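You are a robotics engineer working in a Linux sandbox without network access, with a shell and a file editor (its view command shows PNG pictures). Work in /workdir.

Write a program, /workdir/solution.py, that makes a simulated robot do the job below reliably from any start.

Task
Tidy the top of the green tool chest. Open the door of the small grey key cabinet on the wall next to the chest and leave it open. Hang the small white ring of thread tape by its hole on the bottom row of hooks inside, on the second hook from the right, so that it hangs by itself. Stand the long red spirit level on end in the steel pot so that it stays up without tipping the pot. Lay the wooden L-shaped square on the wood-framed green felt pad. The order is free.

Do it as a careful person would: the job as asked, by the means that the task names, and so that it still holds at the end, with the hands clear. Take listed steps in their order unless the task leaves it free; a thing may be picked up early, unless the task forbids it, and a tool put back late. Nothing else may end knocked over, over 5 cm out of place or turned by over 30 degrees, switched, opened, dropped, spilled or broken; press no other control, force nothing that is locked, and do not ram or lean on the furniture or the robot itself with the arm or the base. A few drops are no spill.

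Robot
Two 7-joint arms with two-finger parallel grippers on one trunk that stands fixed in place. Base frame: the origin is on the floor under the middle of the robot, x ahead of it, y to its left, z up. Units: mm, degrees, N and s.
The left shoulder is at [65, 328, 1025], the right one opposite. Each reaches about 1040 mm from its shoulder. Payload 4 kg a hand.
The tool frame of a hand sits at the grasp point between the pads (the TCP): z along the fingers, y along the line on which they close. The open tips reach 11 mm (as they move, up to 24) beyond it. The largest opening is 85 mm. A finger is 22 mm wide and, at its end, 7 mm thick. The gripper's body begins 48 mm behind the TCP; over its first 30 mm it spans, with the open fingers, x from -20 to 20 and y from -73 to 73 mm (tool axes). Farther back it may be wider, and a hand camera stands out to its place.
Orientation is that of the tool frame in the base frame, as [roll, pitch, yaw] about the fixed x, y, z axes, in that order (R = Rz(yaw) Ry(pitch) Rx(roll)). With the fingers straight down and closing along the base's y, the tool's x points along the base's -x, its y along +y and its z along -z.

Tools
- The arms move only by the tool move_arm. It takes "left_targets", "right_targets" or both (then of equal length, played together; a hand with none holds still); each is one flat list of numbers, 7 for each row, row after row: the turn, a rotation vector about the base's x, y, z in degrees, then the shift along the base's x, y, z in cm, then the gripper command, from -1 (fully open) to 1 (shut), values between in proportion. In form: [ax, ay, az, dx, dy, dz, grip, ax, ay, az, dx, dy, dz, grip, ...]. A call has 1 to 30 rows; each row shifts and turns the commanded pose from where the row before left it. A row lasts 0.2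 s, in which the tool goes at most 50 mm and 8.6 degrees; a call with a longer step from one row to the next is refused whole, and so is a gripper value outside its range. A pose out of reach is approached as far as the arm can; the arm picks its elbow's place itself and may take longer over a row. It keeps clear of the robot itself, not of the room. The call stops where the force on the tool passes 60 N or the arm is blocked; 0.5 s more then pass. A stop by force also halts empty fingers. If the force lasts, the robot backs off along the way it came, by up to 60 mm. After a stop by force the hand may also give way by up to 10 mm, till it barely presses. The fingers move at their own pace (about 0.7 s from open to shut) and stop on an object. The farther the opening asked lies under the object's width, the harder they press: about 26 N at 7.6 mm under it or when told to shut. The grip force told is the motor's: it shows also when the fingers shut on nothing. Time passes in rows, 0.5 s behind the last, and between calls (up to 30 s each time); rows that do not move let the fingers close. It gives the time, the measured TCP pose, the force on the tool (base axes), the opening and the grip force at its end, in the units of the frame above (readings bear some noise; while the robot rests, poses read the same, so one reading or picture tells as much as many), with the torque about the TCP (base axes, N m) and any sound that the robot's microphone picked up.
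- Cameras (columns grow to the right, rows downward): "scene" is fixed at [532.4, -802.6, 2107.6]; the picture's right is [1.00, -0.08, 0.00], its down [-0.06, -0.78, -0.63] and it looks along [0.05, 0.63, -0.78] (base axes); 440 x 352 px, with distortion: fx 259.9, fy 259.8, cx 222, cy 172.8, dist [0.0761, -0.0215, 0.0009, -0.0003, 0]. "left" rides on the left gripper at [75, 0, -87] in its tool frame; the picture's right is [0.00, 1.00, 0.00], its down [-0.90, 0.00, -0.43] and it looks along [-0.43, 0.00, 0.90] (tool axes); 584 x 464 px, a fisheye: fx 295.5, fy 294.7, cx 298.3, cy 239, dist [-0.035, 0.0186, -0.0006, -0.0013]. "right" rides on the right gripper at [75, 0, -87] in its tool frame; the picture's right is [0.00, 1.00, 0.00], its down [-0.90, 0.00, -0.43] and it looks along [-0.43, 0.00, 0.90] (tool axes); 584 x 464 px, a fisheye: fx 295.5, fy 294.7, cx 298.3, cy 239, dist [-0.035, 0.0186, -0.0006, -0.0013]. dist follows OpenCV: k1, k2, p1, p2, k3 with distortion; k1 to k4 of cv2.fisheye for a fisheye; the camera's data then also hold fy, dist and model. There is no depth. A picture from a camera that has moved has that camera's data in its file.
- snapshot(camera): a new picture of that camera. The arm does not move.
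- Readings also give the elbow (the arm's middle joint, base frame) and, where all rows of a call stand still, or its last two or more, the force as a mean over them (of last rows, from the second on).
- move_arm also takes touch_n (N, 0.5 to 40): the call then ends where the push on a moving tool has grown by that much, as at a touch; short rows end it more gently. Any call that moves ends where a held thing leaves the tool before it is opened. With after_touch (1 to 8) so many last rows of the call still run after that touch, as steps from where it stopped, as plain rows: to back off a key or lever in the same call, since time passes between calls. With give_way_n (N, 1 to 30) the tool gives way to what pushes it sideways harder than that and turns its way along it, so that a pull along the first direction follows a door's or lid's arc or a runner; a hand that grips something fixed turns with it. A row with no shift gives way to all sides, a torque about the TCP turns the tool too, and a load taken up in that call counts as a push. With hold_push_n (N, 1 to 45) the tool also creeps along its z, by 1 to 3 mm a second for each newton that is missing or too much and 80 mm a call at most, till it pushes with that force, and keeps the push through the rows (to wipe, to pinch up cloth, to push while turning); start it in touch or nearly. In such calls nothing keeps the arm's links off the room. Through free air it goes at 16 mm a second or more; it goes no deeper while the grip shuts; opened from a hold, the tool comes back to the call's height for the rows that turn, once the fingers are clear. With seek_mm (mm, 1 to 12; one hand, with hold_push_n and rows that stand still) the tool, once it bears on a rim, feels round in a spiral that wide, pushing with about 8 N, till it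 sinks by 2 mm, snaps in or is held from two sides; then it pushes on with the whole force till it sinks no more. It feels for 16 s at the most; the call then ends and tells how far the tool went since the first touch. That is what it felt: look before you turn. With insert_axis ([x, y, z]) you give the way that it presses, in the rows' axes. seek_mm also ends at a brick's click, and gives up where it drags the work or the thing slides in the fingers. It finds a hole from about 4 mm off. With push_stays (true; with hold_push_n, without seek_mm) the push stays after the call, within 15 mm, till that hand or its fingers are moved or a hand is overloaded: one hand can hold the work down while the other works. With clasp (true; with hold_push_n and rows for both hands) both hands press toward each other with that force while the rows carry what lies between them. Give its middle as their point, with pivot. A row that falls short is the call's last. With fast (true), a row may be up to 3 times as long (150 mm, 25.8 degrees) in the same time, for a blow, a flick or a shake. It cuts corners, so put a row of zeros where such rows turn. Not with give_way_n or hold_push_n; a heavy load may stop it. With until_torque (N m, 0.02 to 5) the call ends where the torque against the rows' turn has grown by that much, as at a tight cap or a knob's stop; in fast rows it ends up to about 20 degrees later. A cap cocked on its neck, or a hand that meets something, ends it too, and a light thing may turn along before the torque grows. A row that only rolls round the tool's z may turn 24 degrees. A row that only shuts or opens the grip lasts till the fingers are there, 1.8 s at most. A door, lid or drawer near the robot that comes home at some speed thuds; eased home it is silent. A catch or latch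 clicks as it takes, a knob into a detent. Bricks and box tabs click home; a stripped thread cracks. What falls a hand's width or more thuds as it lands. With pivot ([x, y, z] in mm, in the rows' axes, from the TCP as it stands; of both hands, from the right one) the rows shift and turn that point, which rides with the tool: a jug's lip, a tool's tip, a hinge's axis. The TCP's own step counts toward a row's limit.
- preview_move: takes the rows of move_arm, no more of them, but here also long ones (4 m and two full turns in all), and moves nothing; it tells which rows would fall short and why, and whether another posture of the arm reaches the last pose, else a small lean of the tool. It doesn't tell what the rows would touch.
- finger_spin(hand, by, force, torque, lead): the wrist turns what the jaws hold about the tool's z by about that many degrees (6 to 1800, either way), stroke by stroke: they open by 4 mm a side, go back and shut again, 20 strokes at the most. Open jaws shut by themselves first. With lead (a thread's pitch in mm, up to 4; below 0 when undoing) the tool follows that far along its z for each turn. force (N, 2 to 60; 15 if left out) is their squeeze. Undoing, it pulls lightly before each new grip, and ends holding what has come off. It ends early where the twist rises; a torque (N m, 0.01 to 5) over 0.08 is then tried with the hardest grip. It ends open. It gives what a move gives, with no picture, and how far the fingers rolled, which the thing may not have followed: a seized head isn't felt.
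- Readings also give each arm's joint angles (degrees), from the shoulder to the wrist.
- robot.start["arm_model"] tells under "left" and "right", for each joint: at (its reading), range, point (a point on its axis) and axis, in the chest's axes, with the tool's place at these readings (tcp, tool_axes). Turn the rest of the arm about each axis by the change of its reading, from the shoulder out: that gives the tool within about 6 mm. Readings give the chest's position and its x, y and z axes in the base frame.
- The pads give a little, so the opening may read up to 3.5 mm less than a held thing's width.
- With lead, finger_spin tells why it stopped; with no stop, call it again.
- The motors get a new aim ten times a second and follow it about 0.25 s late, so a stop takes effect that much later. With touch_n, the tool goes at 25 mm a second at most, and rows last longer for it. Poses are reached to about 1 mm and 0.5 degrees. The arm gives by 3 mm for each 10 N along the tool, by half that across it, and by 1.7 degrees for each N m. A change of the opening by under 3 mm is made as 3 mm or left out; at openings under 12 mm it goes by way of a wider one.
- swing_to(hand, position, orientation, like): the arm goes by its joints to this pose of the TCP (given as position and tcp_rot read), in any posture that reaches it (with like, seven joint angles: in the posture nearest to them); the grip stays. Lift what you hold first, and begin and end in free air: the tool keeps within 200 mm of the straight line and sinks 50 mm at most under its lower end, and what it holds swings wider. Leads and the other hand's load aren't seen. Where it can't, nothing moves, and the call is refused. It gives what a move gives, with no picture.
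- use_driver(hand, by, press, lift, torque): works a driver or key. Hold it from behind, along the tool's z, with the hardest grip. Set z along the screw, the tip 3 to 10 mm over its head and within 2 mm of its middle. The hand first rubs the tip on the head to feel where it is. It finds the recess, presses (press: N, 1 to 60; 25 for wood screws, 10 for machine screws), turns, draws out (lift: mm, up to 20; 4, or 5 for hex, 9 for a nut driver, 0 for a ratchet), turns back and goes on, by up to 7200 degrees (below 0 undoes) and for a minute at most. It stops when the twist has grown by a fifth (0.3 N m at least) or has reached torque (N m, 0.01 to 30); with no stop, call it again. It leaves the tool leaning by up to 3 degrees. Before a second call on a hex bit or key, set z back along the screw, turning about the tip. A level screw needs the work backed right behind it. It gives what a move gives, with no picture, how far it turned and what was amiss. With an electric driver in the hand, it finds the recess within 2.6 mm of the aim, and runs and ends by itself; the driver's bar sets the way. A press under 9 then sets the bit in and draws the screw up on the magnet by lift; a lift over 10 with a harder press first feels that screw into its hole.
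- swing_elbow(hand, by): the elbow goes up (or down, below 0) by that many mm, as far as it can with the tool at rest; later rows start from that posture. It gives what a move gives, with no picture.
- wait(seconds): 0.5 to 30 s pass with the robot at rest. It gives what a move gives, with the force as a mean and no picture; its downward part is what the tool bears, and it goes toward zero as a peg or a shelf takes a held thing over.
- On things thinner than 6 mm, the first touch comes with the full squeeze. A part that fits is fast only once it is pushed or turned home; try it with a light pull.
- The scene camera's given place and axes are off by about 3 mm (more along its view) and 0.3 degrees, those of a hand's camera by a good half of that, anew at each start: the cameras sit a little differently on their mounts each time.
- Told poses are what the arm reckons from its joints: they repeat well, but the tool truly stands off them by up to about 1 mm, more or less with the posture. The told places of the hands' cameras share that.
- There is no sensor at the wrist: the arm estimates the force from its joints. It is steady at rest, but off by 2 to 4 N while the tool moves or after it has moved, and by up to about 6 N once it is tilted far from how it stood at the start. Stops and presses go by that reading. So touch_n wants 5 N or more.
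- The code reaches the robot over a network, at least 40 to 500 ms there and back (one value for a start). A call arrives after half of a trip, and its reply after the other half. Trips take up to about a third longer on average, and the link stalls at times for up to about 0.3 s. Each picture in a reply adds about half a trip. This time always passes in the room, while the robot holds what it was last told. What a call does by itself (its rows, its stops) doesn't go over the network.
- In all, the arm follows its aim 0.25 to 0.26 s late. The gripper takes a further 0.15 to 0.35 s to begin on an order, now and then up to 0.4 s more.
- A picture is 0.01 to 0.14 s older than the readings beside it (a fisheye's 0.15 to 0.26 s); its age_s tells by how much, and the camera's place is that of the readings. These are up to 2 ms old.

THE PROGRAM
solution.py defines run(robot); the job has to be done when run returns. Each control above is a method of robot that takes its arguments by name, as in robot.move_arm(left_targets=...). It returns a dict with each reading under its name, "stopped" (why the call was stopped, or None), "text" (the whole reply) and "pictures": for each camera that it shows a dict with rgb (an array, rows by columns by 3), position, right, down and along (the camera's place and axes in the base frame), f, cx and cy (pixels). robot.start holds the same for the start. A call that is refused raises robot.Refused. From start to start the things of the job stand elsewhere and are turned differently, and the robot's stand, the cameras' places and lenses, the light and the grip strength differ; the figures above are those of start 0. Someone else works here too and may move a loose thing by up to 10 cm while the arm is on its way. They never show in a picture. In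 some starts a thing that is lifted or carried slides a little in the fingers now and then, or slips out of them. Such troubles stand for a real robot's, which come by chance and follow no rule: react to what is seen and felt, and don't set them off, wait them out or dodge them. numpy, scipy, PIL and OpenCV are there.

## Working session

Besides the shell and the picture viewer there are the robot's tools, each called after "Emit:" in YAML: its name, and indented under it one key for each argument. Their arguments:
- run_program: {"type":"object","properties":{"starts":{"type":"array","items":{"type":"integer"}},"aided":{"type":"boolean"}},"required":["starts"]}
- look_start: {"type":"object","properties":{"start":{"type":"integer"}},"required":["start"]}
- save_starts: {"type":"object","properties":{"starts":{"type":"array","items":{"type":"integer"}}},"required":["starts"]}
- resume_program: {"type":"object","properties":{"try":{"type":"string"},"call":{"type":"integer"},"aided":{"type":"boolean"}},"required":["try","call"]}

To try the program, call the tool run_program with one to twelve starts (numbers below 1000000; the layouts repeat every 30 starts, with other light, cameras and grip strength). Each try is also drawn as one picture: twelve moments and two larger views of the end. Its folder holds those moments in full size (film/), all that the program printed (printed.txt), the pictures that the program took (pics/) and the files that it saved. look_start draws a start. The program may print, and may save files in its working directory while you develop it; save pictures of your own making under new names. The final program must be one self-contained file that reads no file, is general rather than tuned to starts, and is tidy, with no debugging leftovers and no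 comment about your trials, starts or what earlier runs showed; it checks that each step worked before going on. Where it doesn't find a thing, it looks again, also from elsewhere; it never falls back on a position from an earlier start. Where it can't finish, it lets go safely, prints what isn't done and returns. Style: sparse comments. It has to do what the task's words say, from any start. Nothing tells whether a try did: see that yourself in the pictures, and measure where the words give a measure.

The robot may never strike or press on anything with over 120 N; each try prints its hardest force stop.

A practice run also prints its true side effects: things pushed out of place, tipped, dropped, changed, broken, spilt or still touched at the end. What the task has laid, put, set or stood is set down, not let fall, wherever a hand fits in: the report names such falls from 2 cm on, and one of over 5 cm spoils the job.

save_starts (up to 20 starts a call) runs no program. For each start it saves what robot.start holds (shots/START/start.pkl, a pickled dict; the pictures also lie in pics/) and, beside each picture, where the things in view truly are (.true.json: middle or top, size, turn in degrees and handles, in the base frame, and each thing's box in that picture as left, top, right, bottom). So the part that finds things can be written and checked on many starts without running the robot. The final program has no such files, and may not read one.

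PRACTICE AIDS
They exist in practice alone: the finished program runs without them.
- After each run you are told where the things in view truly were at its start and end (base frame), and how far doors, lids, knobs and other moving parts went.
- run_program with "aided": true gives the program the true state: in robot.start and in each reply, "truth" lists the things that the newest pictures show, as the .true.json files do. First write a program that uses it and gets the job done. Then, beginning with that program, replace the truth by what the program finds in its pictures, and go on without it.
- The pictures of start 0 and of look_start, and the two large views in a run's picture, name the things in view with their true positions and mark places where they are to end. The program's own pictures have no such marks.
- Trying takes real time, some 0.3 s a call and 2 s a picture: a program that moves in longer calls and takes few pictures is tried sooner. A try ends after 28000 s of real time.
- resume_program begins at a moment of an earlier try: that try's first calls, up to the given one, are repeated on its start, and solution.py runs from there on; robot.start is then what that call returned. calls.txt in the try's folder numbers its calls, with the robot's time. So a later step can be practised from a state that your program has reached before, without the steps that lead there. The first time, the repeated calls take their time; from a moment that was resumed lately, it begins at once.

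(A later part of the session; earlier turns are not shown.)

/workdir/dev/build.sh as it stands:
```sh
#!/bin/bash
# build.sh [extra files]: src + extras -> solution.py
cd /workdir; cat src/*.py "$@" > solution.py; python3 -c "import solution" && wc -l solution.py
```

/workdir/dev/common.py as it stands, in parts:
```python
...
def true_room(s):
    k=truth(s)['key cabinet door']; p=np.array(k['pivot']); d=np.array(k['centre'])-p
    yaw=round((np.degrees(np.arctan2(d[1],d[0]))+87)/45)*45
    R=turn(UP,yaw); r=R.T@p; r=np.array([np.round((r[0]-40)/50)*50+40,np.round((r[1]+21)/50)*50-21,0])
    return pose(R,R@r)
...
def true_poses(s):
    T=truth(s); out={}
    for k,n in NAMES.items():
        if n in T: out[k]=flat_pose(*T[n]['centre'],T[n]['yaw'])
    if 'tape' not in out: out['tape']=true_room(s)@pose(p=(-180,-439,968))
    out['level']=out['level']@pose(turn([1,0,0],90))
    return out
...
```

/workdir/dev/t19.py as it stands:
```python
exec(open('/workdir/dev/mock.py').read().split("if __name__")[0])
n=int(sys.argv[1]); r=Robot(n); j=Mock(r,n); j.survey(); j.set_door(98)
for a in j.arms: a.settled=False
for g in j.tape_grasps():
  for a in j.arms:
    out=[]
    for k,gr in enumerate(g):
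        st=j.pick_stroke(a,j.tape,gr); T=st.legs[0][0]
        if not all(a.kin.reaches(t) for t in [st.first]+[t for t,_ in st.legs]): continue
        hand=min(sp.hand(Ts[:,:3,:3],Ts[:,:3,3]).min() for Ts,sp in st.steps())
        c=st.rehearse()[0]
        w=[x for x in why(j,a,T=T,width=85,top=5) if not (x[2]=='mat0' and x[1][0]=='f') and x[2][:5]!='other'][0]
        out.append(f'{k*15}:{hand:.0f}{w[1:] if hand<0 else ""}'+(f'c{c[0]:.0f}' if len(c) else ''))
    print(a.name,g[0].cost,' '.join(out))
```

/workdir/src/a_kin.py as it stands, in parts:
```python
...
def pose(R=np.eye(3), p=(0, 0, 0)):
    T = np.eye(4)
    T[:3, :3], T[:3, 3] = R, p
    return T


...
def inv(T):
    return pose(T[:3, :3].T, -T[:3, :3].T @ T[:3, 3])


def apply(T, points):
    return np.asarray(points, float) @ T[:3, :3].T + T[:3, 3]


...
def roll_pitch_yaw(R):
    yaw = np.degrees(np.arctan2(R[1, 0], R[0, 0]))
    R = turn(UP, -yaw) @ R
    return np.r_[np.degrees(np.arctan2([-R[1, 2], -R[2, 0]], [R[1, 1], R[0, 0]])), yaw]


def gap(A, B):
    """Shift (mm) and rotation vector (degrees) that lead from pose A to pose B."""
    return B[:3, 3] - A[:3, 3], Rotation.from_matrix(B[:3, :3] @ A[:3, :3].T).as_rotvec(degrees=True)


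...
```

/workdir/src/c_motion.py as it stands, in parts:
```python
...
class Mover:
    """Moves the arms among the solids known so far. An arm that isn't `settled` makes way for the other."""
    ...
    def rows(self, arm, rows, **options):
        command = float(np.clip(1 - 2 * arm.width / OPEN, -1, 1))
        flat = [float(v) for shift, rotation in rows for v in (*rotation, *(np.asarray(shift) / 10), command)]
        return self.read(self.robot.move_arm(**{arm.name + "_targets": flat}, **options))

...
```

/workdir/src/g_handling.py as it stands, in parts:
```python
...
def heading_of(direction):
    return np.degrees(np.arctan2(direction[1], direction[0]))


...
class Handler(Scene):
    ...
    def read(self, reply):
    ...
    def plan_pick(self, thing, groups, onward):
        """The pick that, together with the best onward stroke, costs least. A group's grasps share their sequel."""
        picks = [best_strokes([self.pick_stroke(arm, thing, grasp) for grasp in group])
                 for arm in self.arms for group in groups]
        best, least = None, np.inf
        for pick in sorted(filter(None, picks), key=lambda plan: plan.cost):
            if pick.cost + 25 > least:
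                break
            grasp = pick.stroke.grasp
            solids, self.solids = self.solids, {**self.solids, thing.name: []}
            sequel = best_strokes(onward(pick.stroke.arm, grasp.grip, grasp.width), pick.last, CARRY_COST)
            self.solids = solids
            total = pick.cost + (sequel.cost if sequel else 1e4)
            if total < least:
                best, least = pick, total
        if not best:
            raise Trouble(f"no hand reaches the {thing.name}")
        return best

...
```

```bash
cd /workdir && cat > dev/t20.py <<'E'
exec(open('/workdir/dev/common.py').read())
for n in range(30):
    R=true_room(n); C=R@pose(p=(-391,-559,960)); P=true_poses(n); s=f'{n:2d} '
    rob=apply(inv(R),(0,0,0)); s+=f'({rob[0]:.0f},{rob[1]:.0f},{heading_of(R[:3,0]):.0f}) '
    for k in ('tape','pot','pad','square','level'):
        L=inv(C)@P[k]; d=[np.linalg.norm(P[k][:2,3]-(65,y)) for y in (328,-328)]
        s+=f'{k[:3]}({L[0,3]:4.0f},{L[1,3]:4.0f}'+(f',{heading_of(L[:3,0]):4.0f}' if k in('pad','square','level') else '')+f'|{min(d):.0f}{"lr"[np.argmin(d)]}) '
    print(s)
E
python dev/t20.py; export OMP_NUM_THREADS=1 OPENBLAS_NUM_THREADS=1; python dev/t19.py 3 | sed 's/\([0-9]*\):/\1*0.4:/g' | cut -c1-500 ; python dev/t19.py 8 | cut -c1-500
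```

```text
 0 (-690,271,45) tap( 212, 120|820r) pot(  97, 165|699r) pad( 231, -10,  -0|911r) squ(-136, 131, 125|547r) lev( -94,  20,  -0|661r) 
 1 (-790,171,45) tap( 211, 120|863l) pot( 111, 148|759r) pad( 152,-121,-150|933r) squ(-242, 132,  26|469r) lev( -94,  20,  -0|654r) 
 2 (-790,171,45) tap( 211, 120|863l) pot( 102, 117|765r) pad( 212, -75,-179|955r) squ( -52, 132, 114|622r) lev( -94,  20,  -0|654r) 
 3 (-690,271,45) tap( 211, 120|819r) pot( 115, 155|719r) pad( 231, -72, -82|950r) squ( -12, 148,-101|622r) lev( -94,  20,  -0|661r) 
 4 (-890,171,0) tap( 211, 120|704r) pot( 107, 170|589r) pad( 231, -10,   0|782r) squ(-200, 140, 179|351r) lev( -94,  20,   0|511r) 
 5 (-690,271,45) tap( 212, 120|820r) pot(  91, 116|723r) pad( 175, -94, 166|924r) squ(-172, 128,  12|527r) lev( -94,  20,  -0|661r) 
 6 (-840,221,0) tap( 211, 120|681r) pot( 131, 107|620r) pad( 231, -10,   0|769r) squ( -94, 139, 179|427r) lev( -94,  20,   0|520r) 
 7 (-790,171,90) tap( 211, 120|614l) pot(  68,  98|584l) pad( 224,-101, -20|821l) squ( -60, 144,-159|521l) lev( -94,  20,   0|645l) 
 8 (-740,221,45) tap( 211, 120|838r) pot( 123, 177|734r) pad( 232, -10,  -0|922r) squ(-118, 146, -11|549r) lev( -94,  20,  -0|654r) 
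 9 (-690,271,45) tap( 212, 120|820r) pot( 114, 187|702r) pad( 165,-102, -83|922r) squ( -94, 151, 101|560r) lev( -94,  20,  -0|661r) 
10 (-790,171,45) tap( 211, 120|863l) pot( 110, 154|756r) pad( 159, -97,-161|924r) squ( -58, 137,  84|614r) lev( -94,  20,  -0|654r) 
11 (-790,171,45) tap( 211, 120|863l) pot( -20, 167|633r) pad( 141,-134, 168|933r) squ(-218, 135,  83|485r) lev( -94,  20,  -0|654r) 
12 (-790,171,45) tap( 211, 120|863l) pot( -17, 186|627r) pad( 162,-112,-151|936r) squ(-187, 156, -84|496r) lev( -94,  20,  -0|654r) 
13 (-740,221,45) tap( 211, 120|838r) pot( 124, 134|755r) pad( 136,-136,-178|926r) squ( -83, 156,  30|569r) lev(-104,  47,-179|627r) 
14 (-740,221,45) tap( 211, 120|838r) pot( 112, 115|754r) pad( 114,-119, -95|898r) squ( -22, 156, -96|618r) lev( -94,  20,  -0|654r) 
15 (-690,271,45) tap( 212, 120|820r) pot(  99, 124|724r) pad( 231, -10,  -0|911r) squ( -49, 157,  88|589r) lev( -94,  20,  -0|661r) 
16 (-690,271,45) tap( 212, 120|820r) pot(  68, 131|695r) pad( 231, -10,  -0|911r) squ( -80, 141, -23|577r) lev( -94,  20,  -0|661r) 
17 (-690,271,45) tap( 212, 120|820r) pot( 108, 152|715r) pad( 156,-116,-104|926r) squ( -35, 115, -91|627r) lev( -94,  20,  -0|661r) 
18 (-690,271,45) tap( 212, 120|820r) pot(  49, 102|698r) pad( 226, -78,  87|950r) squ(-146, 137,-141|536r) lev( -99, -12,-173|684r) 
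19 (-790,271,90) tap( 211, 120|704l) pot(  -2, 145|624l) pad( 219,-113,-167|925l) squ(-160, 137,  -1|634l) lev( -94,  20,   0|745l) 
20 (-740,221,45) tap( 211, 120|838r) pot( 101, 176|714r) pad( 232, -10,  -0|922r) squ(-155, 124, -79|536r) lev( -94,  20,  -0|654r) 
21 (-740,221,45) tap( 211, 120|838r) pot( 126, 189|732r) pad( 232, -10,  -0|922r) squ(-212, 145,  97|482r) lev(-104,  -2,-173|663r) 
22 (-740,171,45) tap( 211, 120|816r) pot( 102, 156|703r) pad( 166,-122, 155|906r) squ( -17, 118,  -0|617r) lev( -94,  20,  -0|617r) 
23 (-890,171,0) tap( 211, 120|704r) pot( 134, 131|629r) pad( 231, -10,   0|782r) squ(-132, 127, -22|408r) lev( -94,  20,   0|511r) 
24 (-690,271,45) tap( 212, 120|820r) pot(  -1,  87|671r) pad( 202,-107, 149|952r) squ(-178, 155,  26|502r) lev( -94,  20,  -0|661r) 
25 (-740,221,45) tap( 211, 120|838r) pot( 113, 122|751r) pad( 232, -10,  -0|922r) squ( -47, 163,  69|594r) lev( -94,  20,  -0|654r) 
26 (-790,171,45) tap( 211, 120|863l) pot( 118, 103|785r) pad( 137,-121,  98|922r) squ( -83, 145,  54|588r) lev( -94,  20,  -0|654r) 
27 (-840,221,0) tap( 211, 120|681r) pot( -53, 151|447r) pad( 231, -10,   0|769r) squ(-197, 157, -88|349r) lev( -94,  20,   0|520r) 
28 (-690,271,45) tap( 212, 120|820r) pot(  84, 154|695r) pad( 221, -89, -98|954r) squ(-126, 142, 107|545r) lev( -94,  20,  -0|661r) 
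29 (-740,171,45) tap( 211, 120|816r) pot( 101, 101|726r) pad( 166, -98, -94|891r) squ( -61, 140, 117|568r) lev( -94,  20,  -0|617r) 
left 0 
right 0 0*0.4:-31('body12', 'pot0') 15*0.4:-36('body12', 'pot0') 30*0.4:-41('body8', 'pot0') 45*0.4:-50('body8', 'pot0') 60*0.4:-56('body8', 'pot0') 75*0.4:-55('body8', 'pot0') 90*0.4:-45('body8', 'pot0') 105*0.4:-34('body11', 'pot0') 120*0.4:-32('body12', 'pot0') 840*0.4:-30('body3', 'pot0') 855*0.4:-31('body3', 'pot0') 870*0.4:-33('body3', 'pot0') 885*0.4:-33('body3', 'pot0')
left 2 
right 2 0*0.4:-20('body12', 'pot0') 15*0.4:-29('body8', 'pot0') 30*0.4:-39('body8', 'pot0') 45*0.4:-43('body8', 'pot0') 60*0.4:-46('body8', 'pot0')
left 3 
right 3 0*0.4:-39('body12', 'pot0') 15*0.4:-45('body12', 'pot0') 30*0.4:-45('body11', 'pot0') 45*0.4:-51('body8', 'pot0') 60*0.4:-62('body8', 'pot0') 75*0.4:-55('body8', 'pot0') 90*0.4:-50('body11', 'pot0') 105*0.4:-45('body12', 'pot0') 120*0.4:-41('body12', 'pot0') 135*0.4:-39('body7', 'pot0') 150*0.4:-42('body7', 'pot0') 825*0.4:-26('body1', 'pot0') 840*0.4:-32('body1', 'pot0') 855*0.4:-35('body3', 'pot0') 870*0.4:-39('body3', 'pot0') 885*0.4:-39('body3', 'pot0')
left 5 
right 5 
left 9 
right 9 
left 8 795*0.4:-15('body0', 'pot0') 810*0.4:-20('body1', 'pot0') 825*0.4:-26('body1', 'pot0') 840*0.4:-32('body1', 'pot0') 855*0.4:-40('body3', 'pot0')
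right 8 0*0.4:-48('body3', 'pot0') 15*0.4:-44('body12', 'pot0') 30*0.4:-54('body12', 'pot0') 45*0.4:-59('body11', 'pot0') 60*0.4:-62('body11', 'pot0') 75*0.4:-60('body11', 'pot0') 90*0.4:-57('body12', 'pot0') 105*0.4:-48('body12', 'pot0') 120*0.4:-45('body7', 'pot0') 135*0.4:-50('body7', 'pot0') 150*0.4:-45('body7', 'pot0') 810*0.4:-20('body1', 'pot0') 825*0.4:-26('body1', 'pot0') 840*0.4:-32('body1', 'pot0') 855*0.4:-40('body3', 'pot0') 870*0.4:-44('body3', 'pot0') 885*0.4:-49('body3', 'pot0')
left 12 765*0.4:-5('body0', 'pot0') 780*0.4:-10('body0', 'pot0') 795*0.4:-15('body0', 'pot0') 810*0.4:-20('body1', 'pot0') 825*0.4:-26('body1', 'pot0') 840*0.4:-32('body1', 'pot0') 855*0.4:-40('body1', 'pot0') 870*0.4:-47('body3', 'pot0') 885*0.4:-50('body3', 'pot0')
right 12 0*0.4:-54('body3', 'pot0') 15*0.4:-46('body11', 'pot0') 30*0.4:-53('body11', 'pot0') 45*0.4:-62('body11', 'pot0') 60*0.4:-68('body11', 'pot0') 75*0.4:-65('body11', 'pot0') 90*0.4:-58('body11', 'pot0') 105*0.4:-47('body11', 'pot0') 120*0.4:-53('body7', 'pot0') 135*0.4:-54('body7', 'pot0') 150*0.4:-49('body7', 'pot0') 165*0.4:-43('body7', 'pot0') 810*0.4:-20('body1', 'pot0') 825*0.4:-26('body1', 'pot0') 840*0.4:-32('body1', 'pot0') 855*0.4:-40('body1', 'pot0') 870*0.4:-47('body3', 'pot0')
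left 0 
right 0 0:-42('body8', 'pot0') 15:-52('body8', 'pot0') 30:-56('body8', 'pot0') 45:-52('body8', 'pot0') 60:-42('body8', 'pot0') 75:-33('body12', 'pot0') 90:-31('body12', 'pot0') 105:-29('body12', 'pot0') 870:-31('body12', 'pot0') 885:-34('body12', 'pot0')
left 2 
right 2 
left 3 795:-25('body1', 'pot0') 810:-32('body3', 'pot0') 825:-35('body3', 'pot0') 840:-38('body3', 'pot0') 855:-39('body3', 'pot0') 870:-38('body12', 'pot0')
right 3 0:-45('body12', 'pot0') 15:-52('body8', 'pot0') 30:-60('body8', 'pot0') 45:-53('body8', 'pot0') 60:-49('body12', 'pot0') 75:-45('body12', 'pot0') 90:-38('body12', 'pot0') 105:-39('body7', 'pot0') 120:-38('body7', 'pot0') 135:-35('body7', 'pot0') 840:-38('body3', 'pot0') 855:-39('body3', 'pot0') 870:-38('body12', 'pot0') 885:-45('body12', 'pot0')
left 5 
right 5 
left 9 
right 9 
left 8 0:-56('body12', 'pot0') 765:-13('body0', 'pot0') 780:-19('body1', 'pot0') 795:-25('body1', 'pot0') 810:-32('body1', 'pot0') 825:-38('body3', 'pot0') 840:-42('body3', 'pot0') 855:-47('body3', 'pot0') 870:-47('body3', 'pot0') 885:-46('body12', 'pot0')
right 8 0:-56('body12', 'pot0') 15:-56('body11', 'pot0') 30:-63('body8', 'pot0') 45:-56('body11', 'pot0') 60:-56('body12', 'pot0') 75:-46('body12', 'pot0') 90:-44('body7', 'pot0') 105:-47('body7', 'pot0') 120:-42('body7', 'pot0') 135:-40('body7', 'pot0') 150:-31('body5', 'pot0') 825:-38('body3', 'pot0') 840:-42('body3', 'pot0') 855:-47('body3', 'pot0') 870:-47('body3', 'pot0') 885:-46('body12', 'pot0')
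left 12 0:-55('body11', 'pot0') 15:-62('body11', 'pot0') 750:-9('body0', 'pot0') 765:-13('body0', 'pot0') 780:-18('body1', 'pot0') 795:-25('body1', 'pot0') 810:-32('body1', 'pot0') 825:-39('body3', 'pot0') 840:-46('body3', 'pot0') 855:-51('body3', 'pot0') 870:-53('body3', 'pot0') 885:-44('body11', 'pot0')
right 12 0:-55('body11', 'pot0') 15:-62('body11', 'pot0') 30:-66('body11', 'pot0') 45:-62('body11', 'pot0') 60:-55('body11', 'pot0') 75:-44('body11', 'pot0') 90:-53('body7', 'pot0') 105:-51('body7', 'pot0') 120:-47('body7', 'pot0') 135:-40('body7', 'pot0') 150:-32('body5', 'pot0') 165:-25('body5', 'pot0') 825:-39('body3', 'pot0') 840:-46('body3', 'pot0') 855:-51('body3', 'pot0') 870:-53('body3', 'pot0') 885:-44('body11', 'pot0')
```

```bash
cd /workdir && cat > dev/log.py <<'E'


# ---- dev logging (not part of the final program) ----
import sys as _sys, time as _time, pickle as _pickle
np.set_printoptions(precision=1, suppress=True, linewidth=200)
_T = [0.0, 0, 0]
def _log(*a):
    with open("log.txt", "a") as f:
        print(f"[{_T[0]:5.1f} c{_T[1]}]", *a, file=f)
def _who(d=2):
    f = _sys._getframe(d); out = []
    while f and len(out) < 3:
        n = f.f_code.co_name
        if n not in ("w", "<genexpr>", "attempt", "run", "rows", "follow", "move", "swing", "drive", "look", "travel", "<lambda>"): out.append(n)
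        f = f.f_back
    return "<".join(out[:2])
class _Robot:
    def __init__(s, r): s._r = r; s.start = r.start; s.Refused = r.Refused; s.job = None
    def __getattr__(s, name):
        fn = getattr(s._r, name)
        def w(**k):
            try: rep = fn(**k)
            except s._r.Refused as e:
                _log("REFUSED", name, str(e)[:200], np.array(k.get("like", []))); raise
            _T[1] += 1; _T[0] = rep.get("t", _T[0])
            if name == "move_arm":
                h = "left" if "left_targets" in k else "right"; rows = np.reshape(k[h + "_targets"], (-1, 7))
                _log("  mv", h[0], _who(), len(rows), rows[:, 3:6].sum(0) * 10, "p", np.array(rep[h + "_position"]), "F", np.array(rep[h + "_wrist_force"]), "o", rep[h + "_opening"], rep["stopped"] or "")
            elif name == "swing_to":
                h = k["hand"]; d = np.abs(np.array(rep[h + "_joint angles"]) - k["like"]).max()
                _log("  sw", h[0], np.round(k["like"]).astype(int), f"off {d:.0f}", "o", rep[h + "_opening"], rep["stopped"] or "")
            elif name == "snapshot":
                _T[2] += 1; _log("  PIC", _T[2], k["camera"], _who())
            return rep
        return w
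def _wrap(cls, name, after):
    fn = getattr(cls, name)
    def w(self, *a, **k):
        r = fn(self, *a, **k); after(self, r, *a, **k); return r
    setattr(cls, name, w)
def _pose(T): return "None" if T is None else f"{T[:3,3]} {roll_pitch_yaw(T[:3,:3])}"
_fit = fit; _names = {id(v): k for k, v in list(globals().items()) if isinstance(v, Shape)}
def fit(shape, T, *a, **k):
    r = _fit(shape, T, *a, **k); who = _who()
    if not who.startswith(("find_", "measure_grip<take" * 0 + "zzz")) :
        d, rv = gap(T, r.pose); _log("    fit", _names.get(id(shape)), who, f"{r.share:.2f} {r.count}", "d", d, rv)
    return r
_travel = Mover.travel
def travel(self, plan):
    g = getattr(plan.stroke, "grasp", None)
    _log("PLAN", _who(), plan.stroke.arm.name, f"{plan.cost:.0f}", _pose(plan.stroke.first), "" if g is None else f"tilt {np.degrees(np.arccos(-plan.stroke.first[2,2])):.0f} lean {g.lean}")
    return _travel(self, plan)
Mover.travel = travel
_wrap(Scene, "search", lambda s, r, t, v: r and _log("  search", t.name, _pose(t.pose)))
_wrap(Scene, "set_cabinet", lambda s, r, T: _log("  cabinet", _pose(T)))
_wrap(Scene, "measure_door", lambda s, r, v: _log("  door", r))
_wrap(Handler, "measure_grip", lambda s, r, a, *x, **k: _log("  grip", a.load.name, _pose(a.load.grip)))
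_print = print
def print(*a, **k):
    _print(*a, **k)
    if "file" not in k: _log("PRINT", *a)
_run = run
def run(robot):
    _run(_Robot(robot))
    _log("cpu", _time.process_time())
E
sed -i 's/for arm in self.arms for group in groups\]/for arm in self.arms if not arm.load for group in groups]/' src/g_handling.py
dev/build.sh dev/log.py
```

```text
1660 solution.py
```

Emit:
run_program:
  starts: [27]

```text
start 27: the program ran to its end; ended at 482 s after 242 calls; force stops 0; side effects: none; picture: runs/014_start27/film.png
truly, at the start (base frame, mm): key cabinet door middle [848.0, -371.0, 1480.0], turned to 0.0 degrees (shut 0.0, open 105.0); thread tape middle [660.0, -660.0, 968.0], turned 0.0 degrees; spirit level middle [355.0, -760.0, 986.0], turned 0.0 degrees; stick pot middle [396.0, -629.0, 1025.0], turned 1.0 degrees; clamping square middle [252.0, -623.0, 969.0], turned -88.0 degrees; felted display panel middle [680.0, -790.0, 969.0], turned 0.0 degrees; back room door middle [458.0, 697.0, 1028.0], turned to 93.0 degrees (shut 0.0, open 100.0); top tool cabinet drawer middle [450.0, -681.0, 872.0], slid to 0.0 (shut 0.0, open 375.0)
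truly, at the end (base frame, mm): key cabinet door middle [691.0, -206.0, 1480.0], turned to 98.9 degrees (shut 0.0, open 105.0); thread tape middle [887.0, -422.0, 1373.0], turned 80.0 degrees; bottom fourth key hook top [896.0, -422.0, 1378.0], turned -90.0 degrees; spirit level middle [528.0, -705.0, 986.0], turned -150.0 degrees; stick pot middle [396.0, -629.0, 1025.0], turned 1.0 degrees; clamping square middle [566.0, -901.0, 974.0], turned -180.0 degrees; felted display panel middle [680.0, -790.0, 969.0], turned 0.0 degrees; top tool cabinet drawer middle [450.0, -681.0, 872.0], slid to 0.0 (shut 0.0, open 375.0); hammer middle [320.0, -910.0, 976.0], turned 0.0 degrees; second tool cabinet drawer middle [450.0, -681.0, 779.0], slid to 0.0 (shut 0.0, open 375.0); third tool cabinet drawer middle [450.0, -681.0, 685.0], slid to 0.0 (shut 0.0, open 375.0)
truly, parts that move: key cabinet door turns from 0 (shut) to 105 (open) degrees: 0 at the start, 0 to 98.9 on the way, 98.9 at the end; back room door turns from 0 (shut) to 100 (open) degrees: 93 at the start, 93 to 93 on the way, 93 at the end; top tool cabinet drawer slides from 0 (shut) to 375 (open) mm: 0 at the start, 0 to 0 on the way, 0 at the end; first aid cabinet door turns from 0 (shut) to 105 (open) degrees: 0 at the start, 0 to 0 on the way, 0 at the end; second tool cabinet drawer slides from 0 (shut) to 375 (open) mm: 0 at the start, 0 to 0 on the way, 0 at the end; third tool cabinet drawer slides from 0 (shut) to 375 (open) mm: 0 at the start, 0 to 0 on the way, 0 at the end; fourth tool cabinet drawer slides from 0 (shut) to 375 (open) mm: 0 at the start, 0 to 0 on the way, 0 at the end
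 as was asked; the commanded pose now lies on the row's line, as far along as the tool got)
free_hands: the right arm did not get where it was sent (stopped in row 3 (right hand): the force on the tool changed by as much as was asked; the commanded pose now lies on the row's line, as far along as the tool got)
free_hands: the right arm did not get where it was sent (stopped in row 3 (right hand): the force on the tool changed by as much as was asked; the commanded pose now lies on the row's line, as far along as the tool got)
free_hands: the right arm did not get where it was sent (stopped in row 3 (right hand): the force on the tool changed by as much as was asked; the commanded pose now lies on the row's line, as far along as the tool got)
free_hands: the right arm did not get where it was sent (stopped in row 3 (right hand): the force on the tool changed by as much as was asked; the commanded pose now lies on the row's line, as far along as the tool got)
free_hands: the right arm did not get where it was sent (stopped in row 3 (right hand): the force on the tool changed by as much as was asked; the commanded pose now lies on the row's line, as far along as the tool got)
free_hands: the right arm did not get where it was sent (stopped in row 3 (right hand): the force on the tool changed by as much as was asked; the commanded pose now lies on the row's line, as far along as the tool got)
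free_hands: the right arm did not get where it was sent (stopped in row 3 (right hand): the force on the tool changed by as much as was asked; the commanded pose now lies on the row's line, as far along as the tool got)
lay_square: the pad is no longer where it was
lay_square: the pad is no longer where it was
lay_square: the pad is no longer where it was
lay_square: the pad is no longer where it was
free_hands: the right arm did not get where it was sent (stopped in row 3 (right hand): the force on the tool changed by as much as was asked; the commanded pose now lies on the row's line, as far along as the tool got)
free_hands: the right arm did not get where it was sent (stopped in row 3 (right hand): the force on the tool changed by as much as was asked; the commanded pose now lies on the row's line, as far along as the tool got)
stand_level: the right arm has no room for its next move
stand_level: the level met the pot's rim
stand_level: the level met the pot's rim
stand_level: the level met the pot's rim
Not done: lay the square on the pad; stand the level in the pot
```

```bash
cd /workdir && ls runs/014_start27 && sed 's/stopped in row \([0-9]*\) (\([a-z]*\) hand): the force on the tool changed by as much as was asked[^)]*/TOUCH\1/' runs/014_start27/log.txt | cut -c1-190 | head -150
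```

```text
calls.txt
film
film.png
log.txt
pics
printed.txt
solution.py
[  0.0 c0]     fit FINGERS __init__<<module> 0.96 152 d [ 1.  -1.1  0.3] [0. 0. 0.]
[  0.0 c0]     fit FINGERS __init__<<module> 0.92 146 d [-1.8 -0.1  1.2] [0. 0. 0.]
[  0.0 c0]   cabinet [ 837.  -219.4 1480. ] [-0.  -0.  -0.2]
[  0.0 c0] PLAN chest_views<survey right 25 [ 444.7 -546.6 1275.6] [-180.   -35.6  -90.2] 
[  4.3 c1]   sw r [-127  -23  -89   75   -8   94 -100] off 2 o 85.2 
[  7.5 c2]   sw r [-145  -24 -102   60    5   92  -52] off 0 o 85.2 
[  8.6 c4]   PIC 1 right picture<chest_views
[  8.6 c4]     fit CHEST survey<<module> 0.91 258 d [ 3.  -3.4  0. ] [0.  0.  0.2]
[  8.6 c4]   cabinet [ 837.6 -221.1 1480. ] [-0. -0.  0.]
[  8.6 c4]   search level [ 353.8 -760.6  985.6] [90. -0.  0.]
[  8.6 c4]   search pot [ 395.4 -628.7 1025. ] [-0. -0.  0.]
[  8.6 c4]   search pad [ 679.1 -790.6  968.9] [-0.  -0.  -0.1]
[  8.6 c4]   search square [ 251.4 -623.2  969. ] [ -0.   -0.  -88.6]
[  8.6 c4]   search tape [ 659.3 -660.8  967.8] [-0. -0.  0.]
[  8.6 c4] PLAN cabinet_views<find_cabinet right 11 [ 563.3 -385.9 1436.6] [   0.   -82.7 -176.8] 
[ 18.5 c5]   sw r [-144   -2 -120   85   21   39  -39] off 11 o 85.2 
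[ 18.5 c5] REFUSED swing_to it found no way there; nothing moved [-143.7   18.9 -138.2  109.6   38.2  -13.9  -25.8]
[ 20.8 c6]   sw r [-139    8 -124   97   28   12  -31] off 4 o 85.2 
[ 22.9 c7]   sw r [-144   19 -138  110   38  -14  -26] off 6 o 85.2 
[ 24.1 c9]   PIC 2 right picture<cabinet_views
[ 24.1 c9]   cabinet [ 838.8 -222.7 1477.8] [-0.  -0.  -0.1]
[ 28.0 c10]   mv r grip<pull_door 3 [0. 0. 0.] p [ 563.1 -386.  1436.2] F [-0.6  2.  -1.5] o 62.0 
[ 28.0 c10] PLAN pull_door<open_door right 31 [ 737.1 -454.6 1441.8] [90.  -0.  74.9] 
[ 30.2 c11]   sw r [-143    2 -128   94   63  -12  -19] off 11 o 62.4 
[ 32.5 c12]   sw r [-145  -16 -119   79   93  -10  -17] off 5 o 62.4 
[ 33.4 c13]   mv r pull_door<open_door 1 [-0.2 -0.1 -0.1] p [ 737.1 -454.3 1441.9] F [-0.5  0.7 -1.1] o 62.4 
[ 36.8 c14]   mv r pull_door<open_door 3 [ 67.6 -18.5  -0.1] p [ 804.7 -473.3 1441.6] F [-0.9  1.3 -2.4] o 62.4 
[ 38.7 c15]   mv r grip<pull_door 3 [0. 0. 0.] p [ 803.9 -473.  1443.7] F [ 0.   2.  -0.5] o 33.1 
[ 45.3 c16]   mv r pull_door<open_door 30 [-220.9  209.2   -1.9] p [ 577.7 -268.  1443.8] F [-10.7  -3.7   4. ] o 33.5 
[ 48.0 c17]   mv r pull_door<open_door 10 [  4.  108.6   0. ] p [ 580.1 -154.3 1443.8] F [-16.4   1.    2.7] o 33.1 
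[ 51.3 c18]   mv r grip<pull_door 3 [0. 0. 0.] p [ 580.4 -153.2 1443.8] F [-1.  -1.7  0.6] o 62.0 
[ 53.0 c19]   mv r pull_door<open_door 5 [-41.8  56.1  -0.2] p [ 545.   -99.4 1440. ] F [-1.2  0.  -1.2] o 62.0 
[ 53.0 c19] PLAN cabinet_views<open_door right 10 [ 564.2 -386.8 1434.4] [  -0.   -82.7 -176.9] 
[ 56.4 c20]   sw r [-111  -74  -28   54  115  -92 -118] off 0 o 62.0 
[ 58.0 c21]   sw r [-121  -84  -25   73   96  -95 -113] off 11 o 62.0 
[ 59.6 c22]   sw r [-131  -93  -23   91   78  -98 -109] off 25 o 62.0 
[ 61.6 c23]   sw r [-124  -90  -54   97   84  -73 -109] off 7 o 62.0 
[ 63.7 c24]   sw r [-131  -69  -53  103   68  -77 -108] off 14 o 62.0 
[ 65.9 c25]   sw r [-117  -36  -46  110   59  -77  -95] off 6 o 62.0 
[ 67.0 c27]   PIC 3 right picture<cabinet_views
[ 67.0 c27]     fit LEAF measure_door<open_door 0.92 55 d [ 1.1 -1.8 -1.3] [ 0.   0.  -0.4]
[ 67.0 c27]   door 99.36115264207697
[ 67.0 c27]     fit HOOK_RAILS measure_hooks<open_door 0.77 424 d [4.3 2.  1.5] [0.  0.  0.1]
[ 67.0 c27]   cabinet [ 843.1 -220.7 1479.3] [-0. -0. -0.]
[ 78.2 c28]   mv r grip<take 3 [0. 0. 0.] p [ 563.8 -386.6 1434.4] F [ 0.6  1.5 -0.8] o 85.2 
[ 78.2 c28] PLAN take<hang_tape right 17 [ 632.6 -641.4 1054.5] [180. -42. -36.] tilt 42 lean 0
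[ 81.2 c29]   sw r [-121  -12  -48  101   53  -33  -72] off 6 o 85.2 
[ 83.9 c30]   sw r [-87   8 -44  96  53   1 -61] off 4 o 85.2 
[ 86.4 c31]   sw r [-52  28 -41  91  53  35 -51] off 1 o 85.2 
[ 87.6 c33]   PIC 4 right picture<take
[ 87.6 c33]     fit LEVEL update<confirm 1.00 20 d [ 0.   1.8 -0. ] [ 0.  -0.  -0.1]
[ 87.6 c33]     fit POT update<confirm 0.00 0 d [0. 0. 0.] [0. 0. 0.]
[ 87.6 c33]     fit PAD update<confirm 1.00 141 d [-0.3  1.   0.2] [ 0.  0. -0.]
[ 87.6 c33]     fit SQUARE update<confirm 0.00 0 d [0. 0. 0.] [0. 0. 0.]
[ 87.6 c33]     fit TAPE update<confirm 1.00 84 d [ 0.   1.  -0.2] [0. 0. 0.]
[ 88.8 c34]   mv r take<hang_tape 1 [-0.1  1.  -0.4] p [ 632.2 -640.5 1054.1] F [ 0.7 -0.3  0.2] o 85.2 
[ 92.4 c35]   mv r take<hang_tape 3 [ 22.1 -15.7 -69.8] p [ 654.4 -655.6  983.2] F [ 1.   1.3 -0.2] o 85.2 
[ 93.5 c37]   PIC 5 right picture<take
[ 93.5 c37]     fit LEVEL update<confirm 0.00 0 d [0. 0. 0.] [0. 0. 0.]
[ 93.5 c37]     fit POT update<confirm 0.00 0 d [0. 0. 0.] [0. 0. 0.]
[ 93.5 c37]     fit PAD update<confirm 0.96 136 d [0.1 0.4 0. ] [ 0.   0.  -0.1]
[ 93.5 c37]     fit SQUARE update<confirm 0.00 0 d [0. 0. 0.] [0. 0. 0.]
[ 93.5 c37]     fit TAPE update<confirm 1.00 76 d [ 0.   0.2 -0.6] [0. 0. 0.]
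[ 96.2 c38]   mv r grip<take 3 [0. 0. 0.] p [ 654.3 -655.7  983.7] F [ 0.9  1.1 -0.5] o 52.8 
[ 98.6 c39]   mv r take<hang_tape 9 [-21.7  15.3  70.6] p [ 632.8 -641.6 1055. ] F [-1.5 -1.1  1.1] o 52.8 
[ 99.8 c41]   PIC 6 right picture<take
[ 99.8 c41]     fit TAPE measure_grip<take 0.87 54 d [ 0.4 -0.6 -3.6] [1.  1.5 0. ]
[ 99.8 c41]   grip tape [-8.3  0.3 19.8] [-150.5  -33.7  -45.2]
[ 99.8 c41] PLAN carry<hang_tape right 30 [ 777.9 -424.2 1374. ] [ 28.2 -42.7 159.7] 
[104.3 c42]   sw r [-56  26 -41  94  47 -17 -16] off 2 o 52.8 
[104.3 c42] REFUSED swing_to it found no way there; nothing moved [-42.3  46.3 -42.4  85.   42.3 -69.3  17. ]
[106.6 c43]   sw r [-49  36 -42  89  46 -43  -1] off 1 o 52.8 
[106.6 c43] REFUSED swing_to it found no way there; nothing moved [-42.3  46.3 -42.4  85.   42.3 -69.3  17. ]
[108.2 c44]   sw r [-46  41 -42  87  44 -56   8] off 1 o 52.8 
[109.7 c45]   sw r [-42  46 -42  85  42 -69  17] off 1 o 52.8 
[110.9 c47]   PIC 7 right picture<hang_tape
[110.9 c47]     fit TAPE measure_grip<hang_tape 0.82 51 d [-0.1  0.2  0.6] [ 0.   2.4 -0.9]
[110.9 c47]   grip tape [-7.8  0.3 20.2] [-148.2  -35.5  -46.5]
[110.9 c47]     fit HOOK_RAILS measure_hooks<hang_tape 0.81 357 d [-1.8  0.1  0.7] [0. 0. 0.]
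[110.9 c47]   cabinet [ 841.3 -220.6 1480. ] [-0. -0.  0.]
[113.0 c48]   mv r hang_tape<<module> 6 [61.9 -0.4 -1.3] p [ 839.6 -424.7 1372.4] F [ 0.3  1.4 -3.8] o 52.8 
[114.2 c50]   PIC 8 right picture<hang_tape
[114.2 c50]     fit TAPE measure_grip<hang_tape 0.79 49 d [-0.9  0.1 -0.2] [ 0.   2.5 -0.9]
[114.2 c50]   grip tape [-7.2  0.2 19.5] [-145.8  -37.2  -47.9]
[114.2 c50]     fit HOOK_RAILS measure_hooks<hang_tape 0.79 355 d [ 0.  -0.2 -0.2] [0. 0. 0.]
[114.2 c50]   cabinet [ 841.3 -220.8 1479.8] [-0.  -0.   0.1]
[117.8 c51]   mv r hang_tape<<module> 13 [37.1 -0.7 -0.4] p [ 876.7 -425.  1371.7] F [-0.4  1.4 -2.7] o 52.8 
[119.7 c52]   mv r hang_tape<<module> 6 [-0.4 -0.3 -5.3] p [ 875.8 -425.2 1368. ] F [ 0.5  0.6 -2.5] o 52.8 
[121.3 c53]   mv r grip<release 3 [0. 0. 0.] p [ 875.3 -425.7 1368.8] F [-0.7 -0.2 -1.2] o 65.3 
[123.8 c54]   mv r release<hang_tape 9 [-97.5   0.4  -0.8] p [ 778.5 -425.7 1366.1] F [-0.2  1.7 -4.1] o 66.0 
[124.9 c56]   PIC 9 right picture<hang_tape
[124.9 c56]     fit TAPE check_tape<hang_tape 0.91 69 d [4.  0.2 3.3] [-0.  12.1  5.8]
[128.4 c57]   mv r grip<take 3 [0. 0. 0.] p [ 778.8 -425.6 1365.8] F [-1.1  1.6 -5.6] o 62.0 
[128.4 c57] PLAN take<lay_square right 31 [ 207.4 -666.2 1062. ] [-180.   -20.    91.4] tilt 20 lean 0
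[131.1 c58]   sw r [-46  37  -8  81  73 -73  14] off 0 o 62.0 
[134.1 c59]   sw r [-52  23  25  81 100 -70  12] off 0 o 62.0 
[137.2 c60]   sw r [-45  25  40  81 129 -87   8] off 1 o 62.0 
[139.4 c61]   sw r [ -37   28   56   80  158 -103    4] off 1 o 62.0 
[140.6 c63]   PIC 10 right picture<take
[140.6 c63]     fit LEVEL update<confirm 0.84 47 d [ 0. -1. -0.] [ 0.  -0.  -0.1]
[140.6 c63]     fit POT update<confirm 0.00 0 d [0. 0. 0.] [0. 0. 0.]
[140.6 c63]     fit PAD update<confirm 0.00 0 d [0. 0. 0.] [0. 0. 0.]
[140.6 c63]     fit SQUARE update<confirm 0.97 122 d [-0.  -0.9 -0.3] [0.  0.  0.2]
[141.7 c64]   mv r take<lay_square 1 [ 0.1 -1.  -0.1] p [ 207.6 -667.4 1061.9] F [ 0.2  0.9 -0.7] o 62.0 
[145.4 c65]   mv r take<lay_square 4 [ -0.5  13.2 -74. ] p [ 207.4 -653.8  988.4] F [-0.2  2.2 -0.4] o 62.0 
[146.5 c67]   PIC 11 right picture<take
[146.5 c67]     fit LEVEL update<confirm 0.00 0 d [0. 0. 0.] [0. 0. 0.]
[146.5 c67]     fit POT update<confirm 0.00 0 d [0. 0. 0.] [0. 0. 0.]
[146.5 c67]     fit PAD update<confirm 0.00 0 d [0. 0. 0.] [0. 0. 0.]
[146.5 c67]     fit SQUARE update<confirm 0.98 123 d [-0.   0.2 -0.5] [0. 0. 0.]
[148.7 c68]   mv r grip<take 3 [0. 0. 0.] p [ 207.4 -653.7  988.2] F [-0.7  2.3  0.2] o 30.0 
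[150.9 c69]   mv r take<lay_square 8 [  0.1 -13.5  73.6] p [ 207.8 -667.1 1062.3] F [-1.3  1.3 -2. ] o 30.0 
[152.0 c71]   PIC 12 right picture<take
[152.0 c71]     fit SQUARE measure_grip<take 0.87 88 d [-0.5  3.5  2.5] [-3.   0.1 -0.2]
[152.0 c71]   grip square [24.3 44.2 27.4] [179.9  23.  180. ]
[152.0 c71] PLAN carry<lay_square right 24 [ 646.1 -744.8 1057.7] [179.9 -23.   -0.1] 
[156.0 c72]   sw r [-40  27  67  66 148 -92 -39] off 2 o 30.0 
[159.2 c73]   sw r [-34  36  55  51 137 -89 -82] off 2 o 30.0 
[162.2 c74]   sw r [ -28   50   47   38  126  -87 -126] off 2 o 30.0 
[163.3 c76]   PIC 13 right picture<lay_square
[163.3 c76]     fit SQUARE measure_grip<lay_square 0.88 85 d [-4.3 -0.7 -7.6] [-0.1  5.  -0. ]
[163.3 c76]   grip square [17.4 44.9 32.7] [ 179.9   28.1 -180. ]
[163.3 c76]     fit LEVEL update<confirm 0.00 0 d [0. 0. 0.] [0. 0. 0.]
[163.3 c76]     fit POT update<confirm 0.00 0 d [0. 0. 0.] [0. 0. 0.]
[163.3 c76]     fit PAD update<confirm 1.00 38 d [-0.9 -0.6 -0. ] [0.  0.  0.1]
[163.3 c76] PRINT lay_square: the pad is no longer where it was
[163.3 c76] PLAN chest_views<locate left 48 [ 446.7 -373.9 1177.6] [-180.   -52.6  -90. ] 
[167.8 c77]   sw l [-109  -16  -84   81    0   46 -153] off 4 o 85.2 
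[170.9 c78]   sw l [-111  -18  -85   73   14    1 -149] off 10 o 85.2 
[173.9 c79]   sw l [-113  -20  -86   64   29  -45 -145] off 2 o 85.2 
[177.1 c80]   sw l [-116  -21  -87   55   44  -90 -141] off 1 o 85.2 
[179.7 c81]   sw l [-112  -61  -80   40   56  -91 -125] off 0 o 85.2 
[180.8 c83]   PIC 14 left picture<chest_views
[180.8 c83]     fit LEVEL update<locate 0.99 139 d [ 0.7 -2.1  0. ] [ 0. -0. -0.]
[180.8 c83]     fit POT update<locate 1.00 60 d [-0.1 -1.9  0.1] [0. 0. 0.]
[180.8 c83]   search pad [ 680.9 -793.9  969. ] [-0.  -0.  -0.1]
[180.8 c83]   search pad [ 680.9 -793.9  969. ] [-0.  -0.  -0.1]
[180.8 c83] PLAN carry<lay_square right 9 [ 650.3 -749.  1062.6] [179.9 -28.1  -0. ] 
[185.4 c84]   sw l [-109  -44  -71   39   37  -93 -123] off 0 o 85.2 
[186.5 c85]   sw r [ -27   49   49   44  121  -83 -121] off 1 o 30.0 
[187.7 c87]   PIC 15 right picture<lay_square
[187.7 c87]     fit SQUARE measure_grip<lay_square 0.96 93 d [ 0.3 -0.1  0.2] [-0.   0.3  0. ]
[187.7 c87]   grip square [17.7 45.  32.6] [180.   28.4 180. ]
[187.7 c87]     fit LEVEL update<confirm 0.00 0 d [0. 0. 0.] [0. 0. 0.]
[187.7 c87]     fit POT update<confirm 0.00 0 d [0. 0. 0.] [0. 0. 0.]
[187.7 c87]     fit PAD update<confirm 1.00 21 d [ 0.   4.1 -0. ] [ 0.   0.  -0.1]
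[187.7 c87] PRINT lay_square: the pad is no longer where it was
[187.7 c87] PLAN chest_views<locate left 33 [ 446.7 -373.9 1177.6] [-180.   -52.6  -90. ] 
[190.6 c88]   sw l [-112  -64  -71   40   47  -94 -128] off 1 o 85.2 
[191.7 c90]   PIC 16 left picture<chest_views
```

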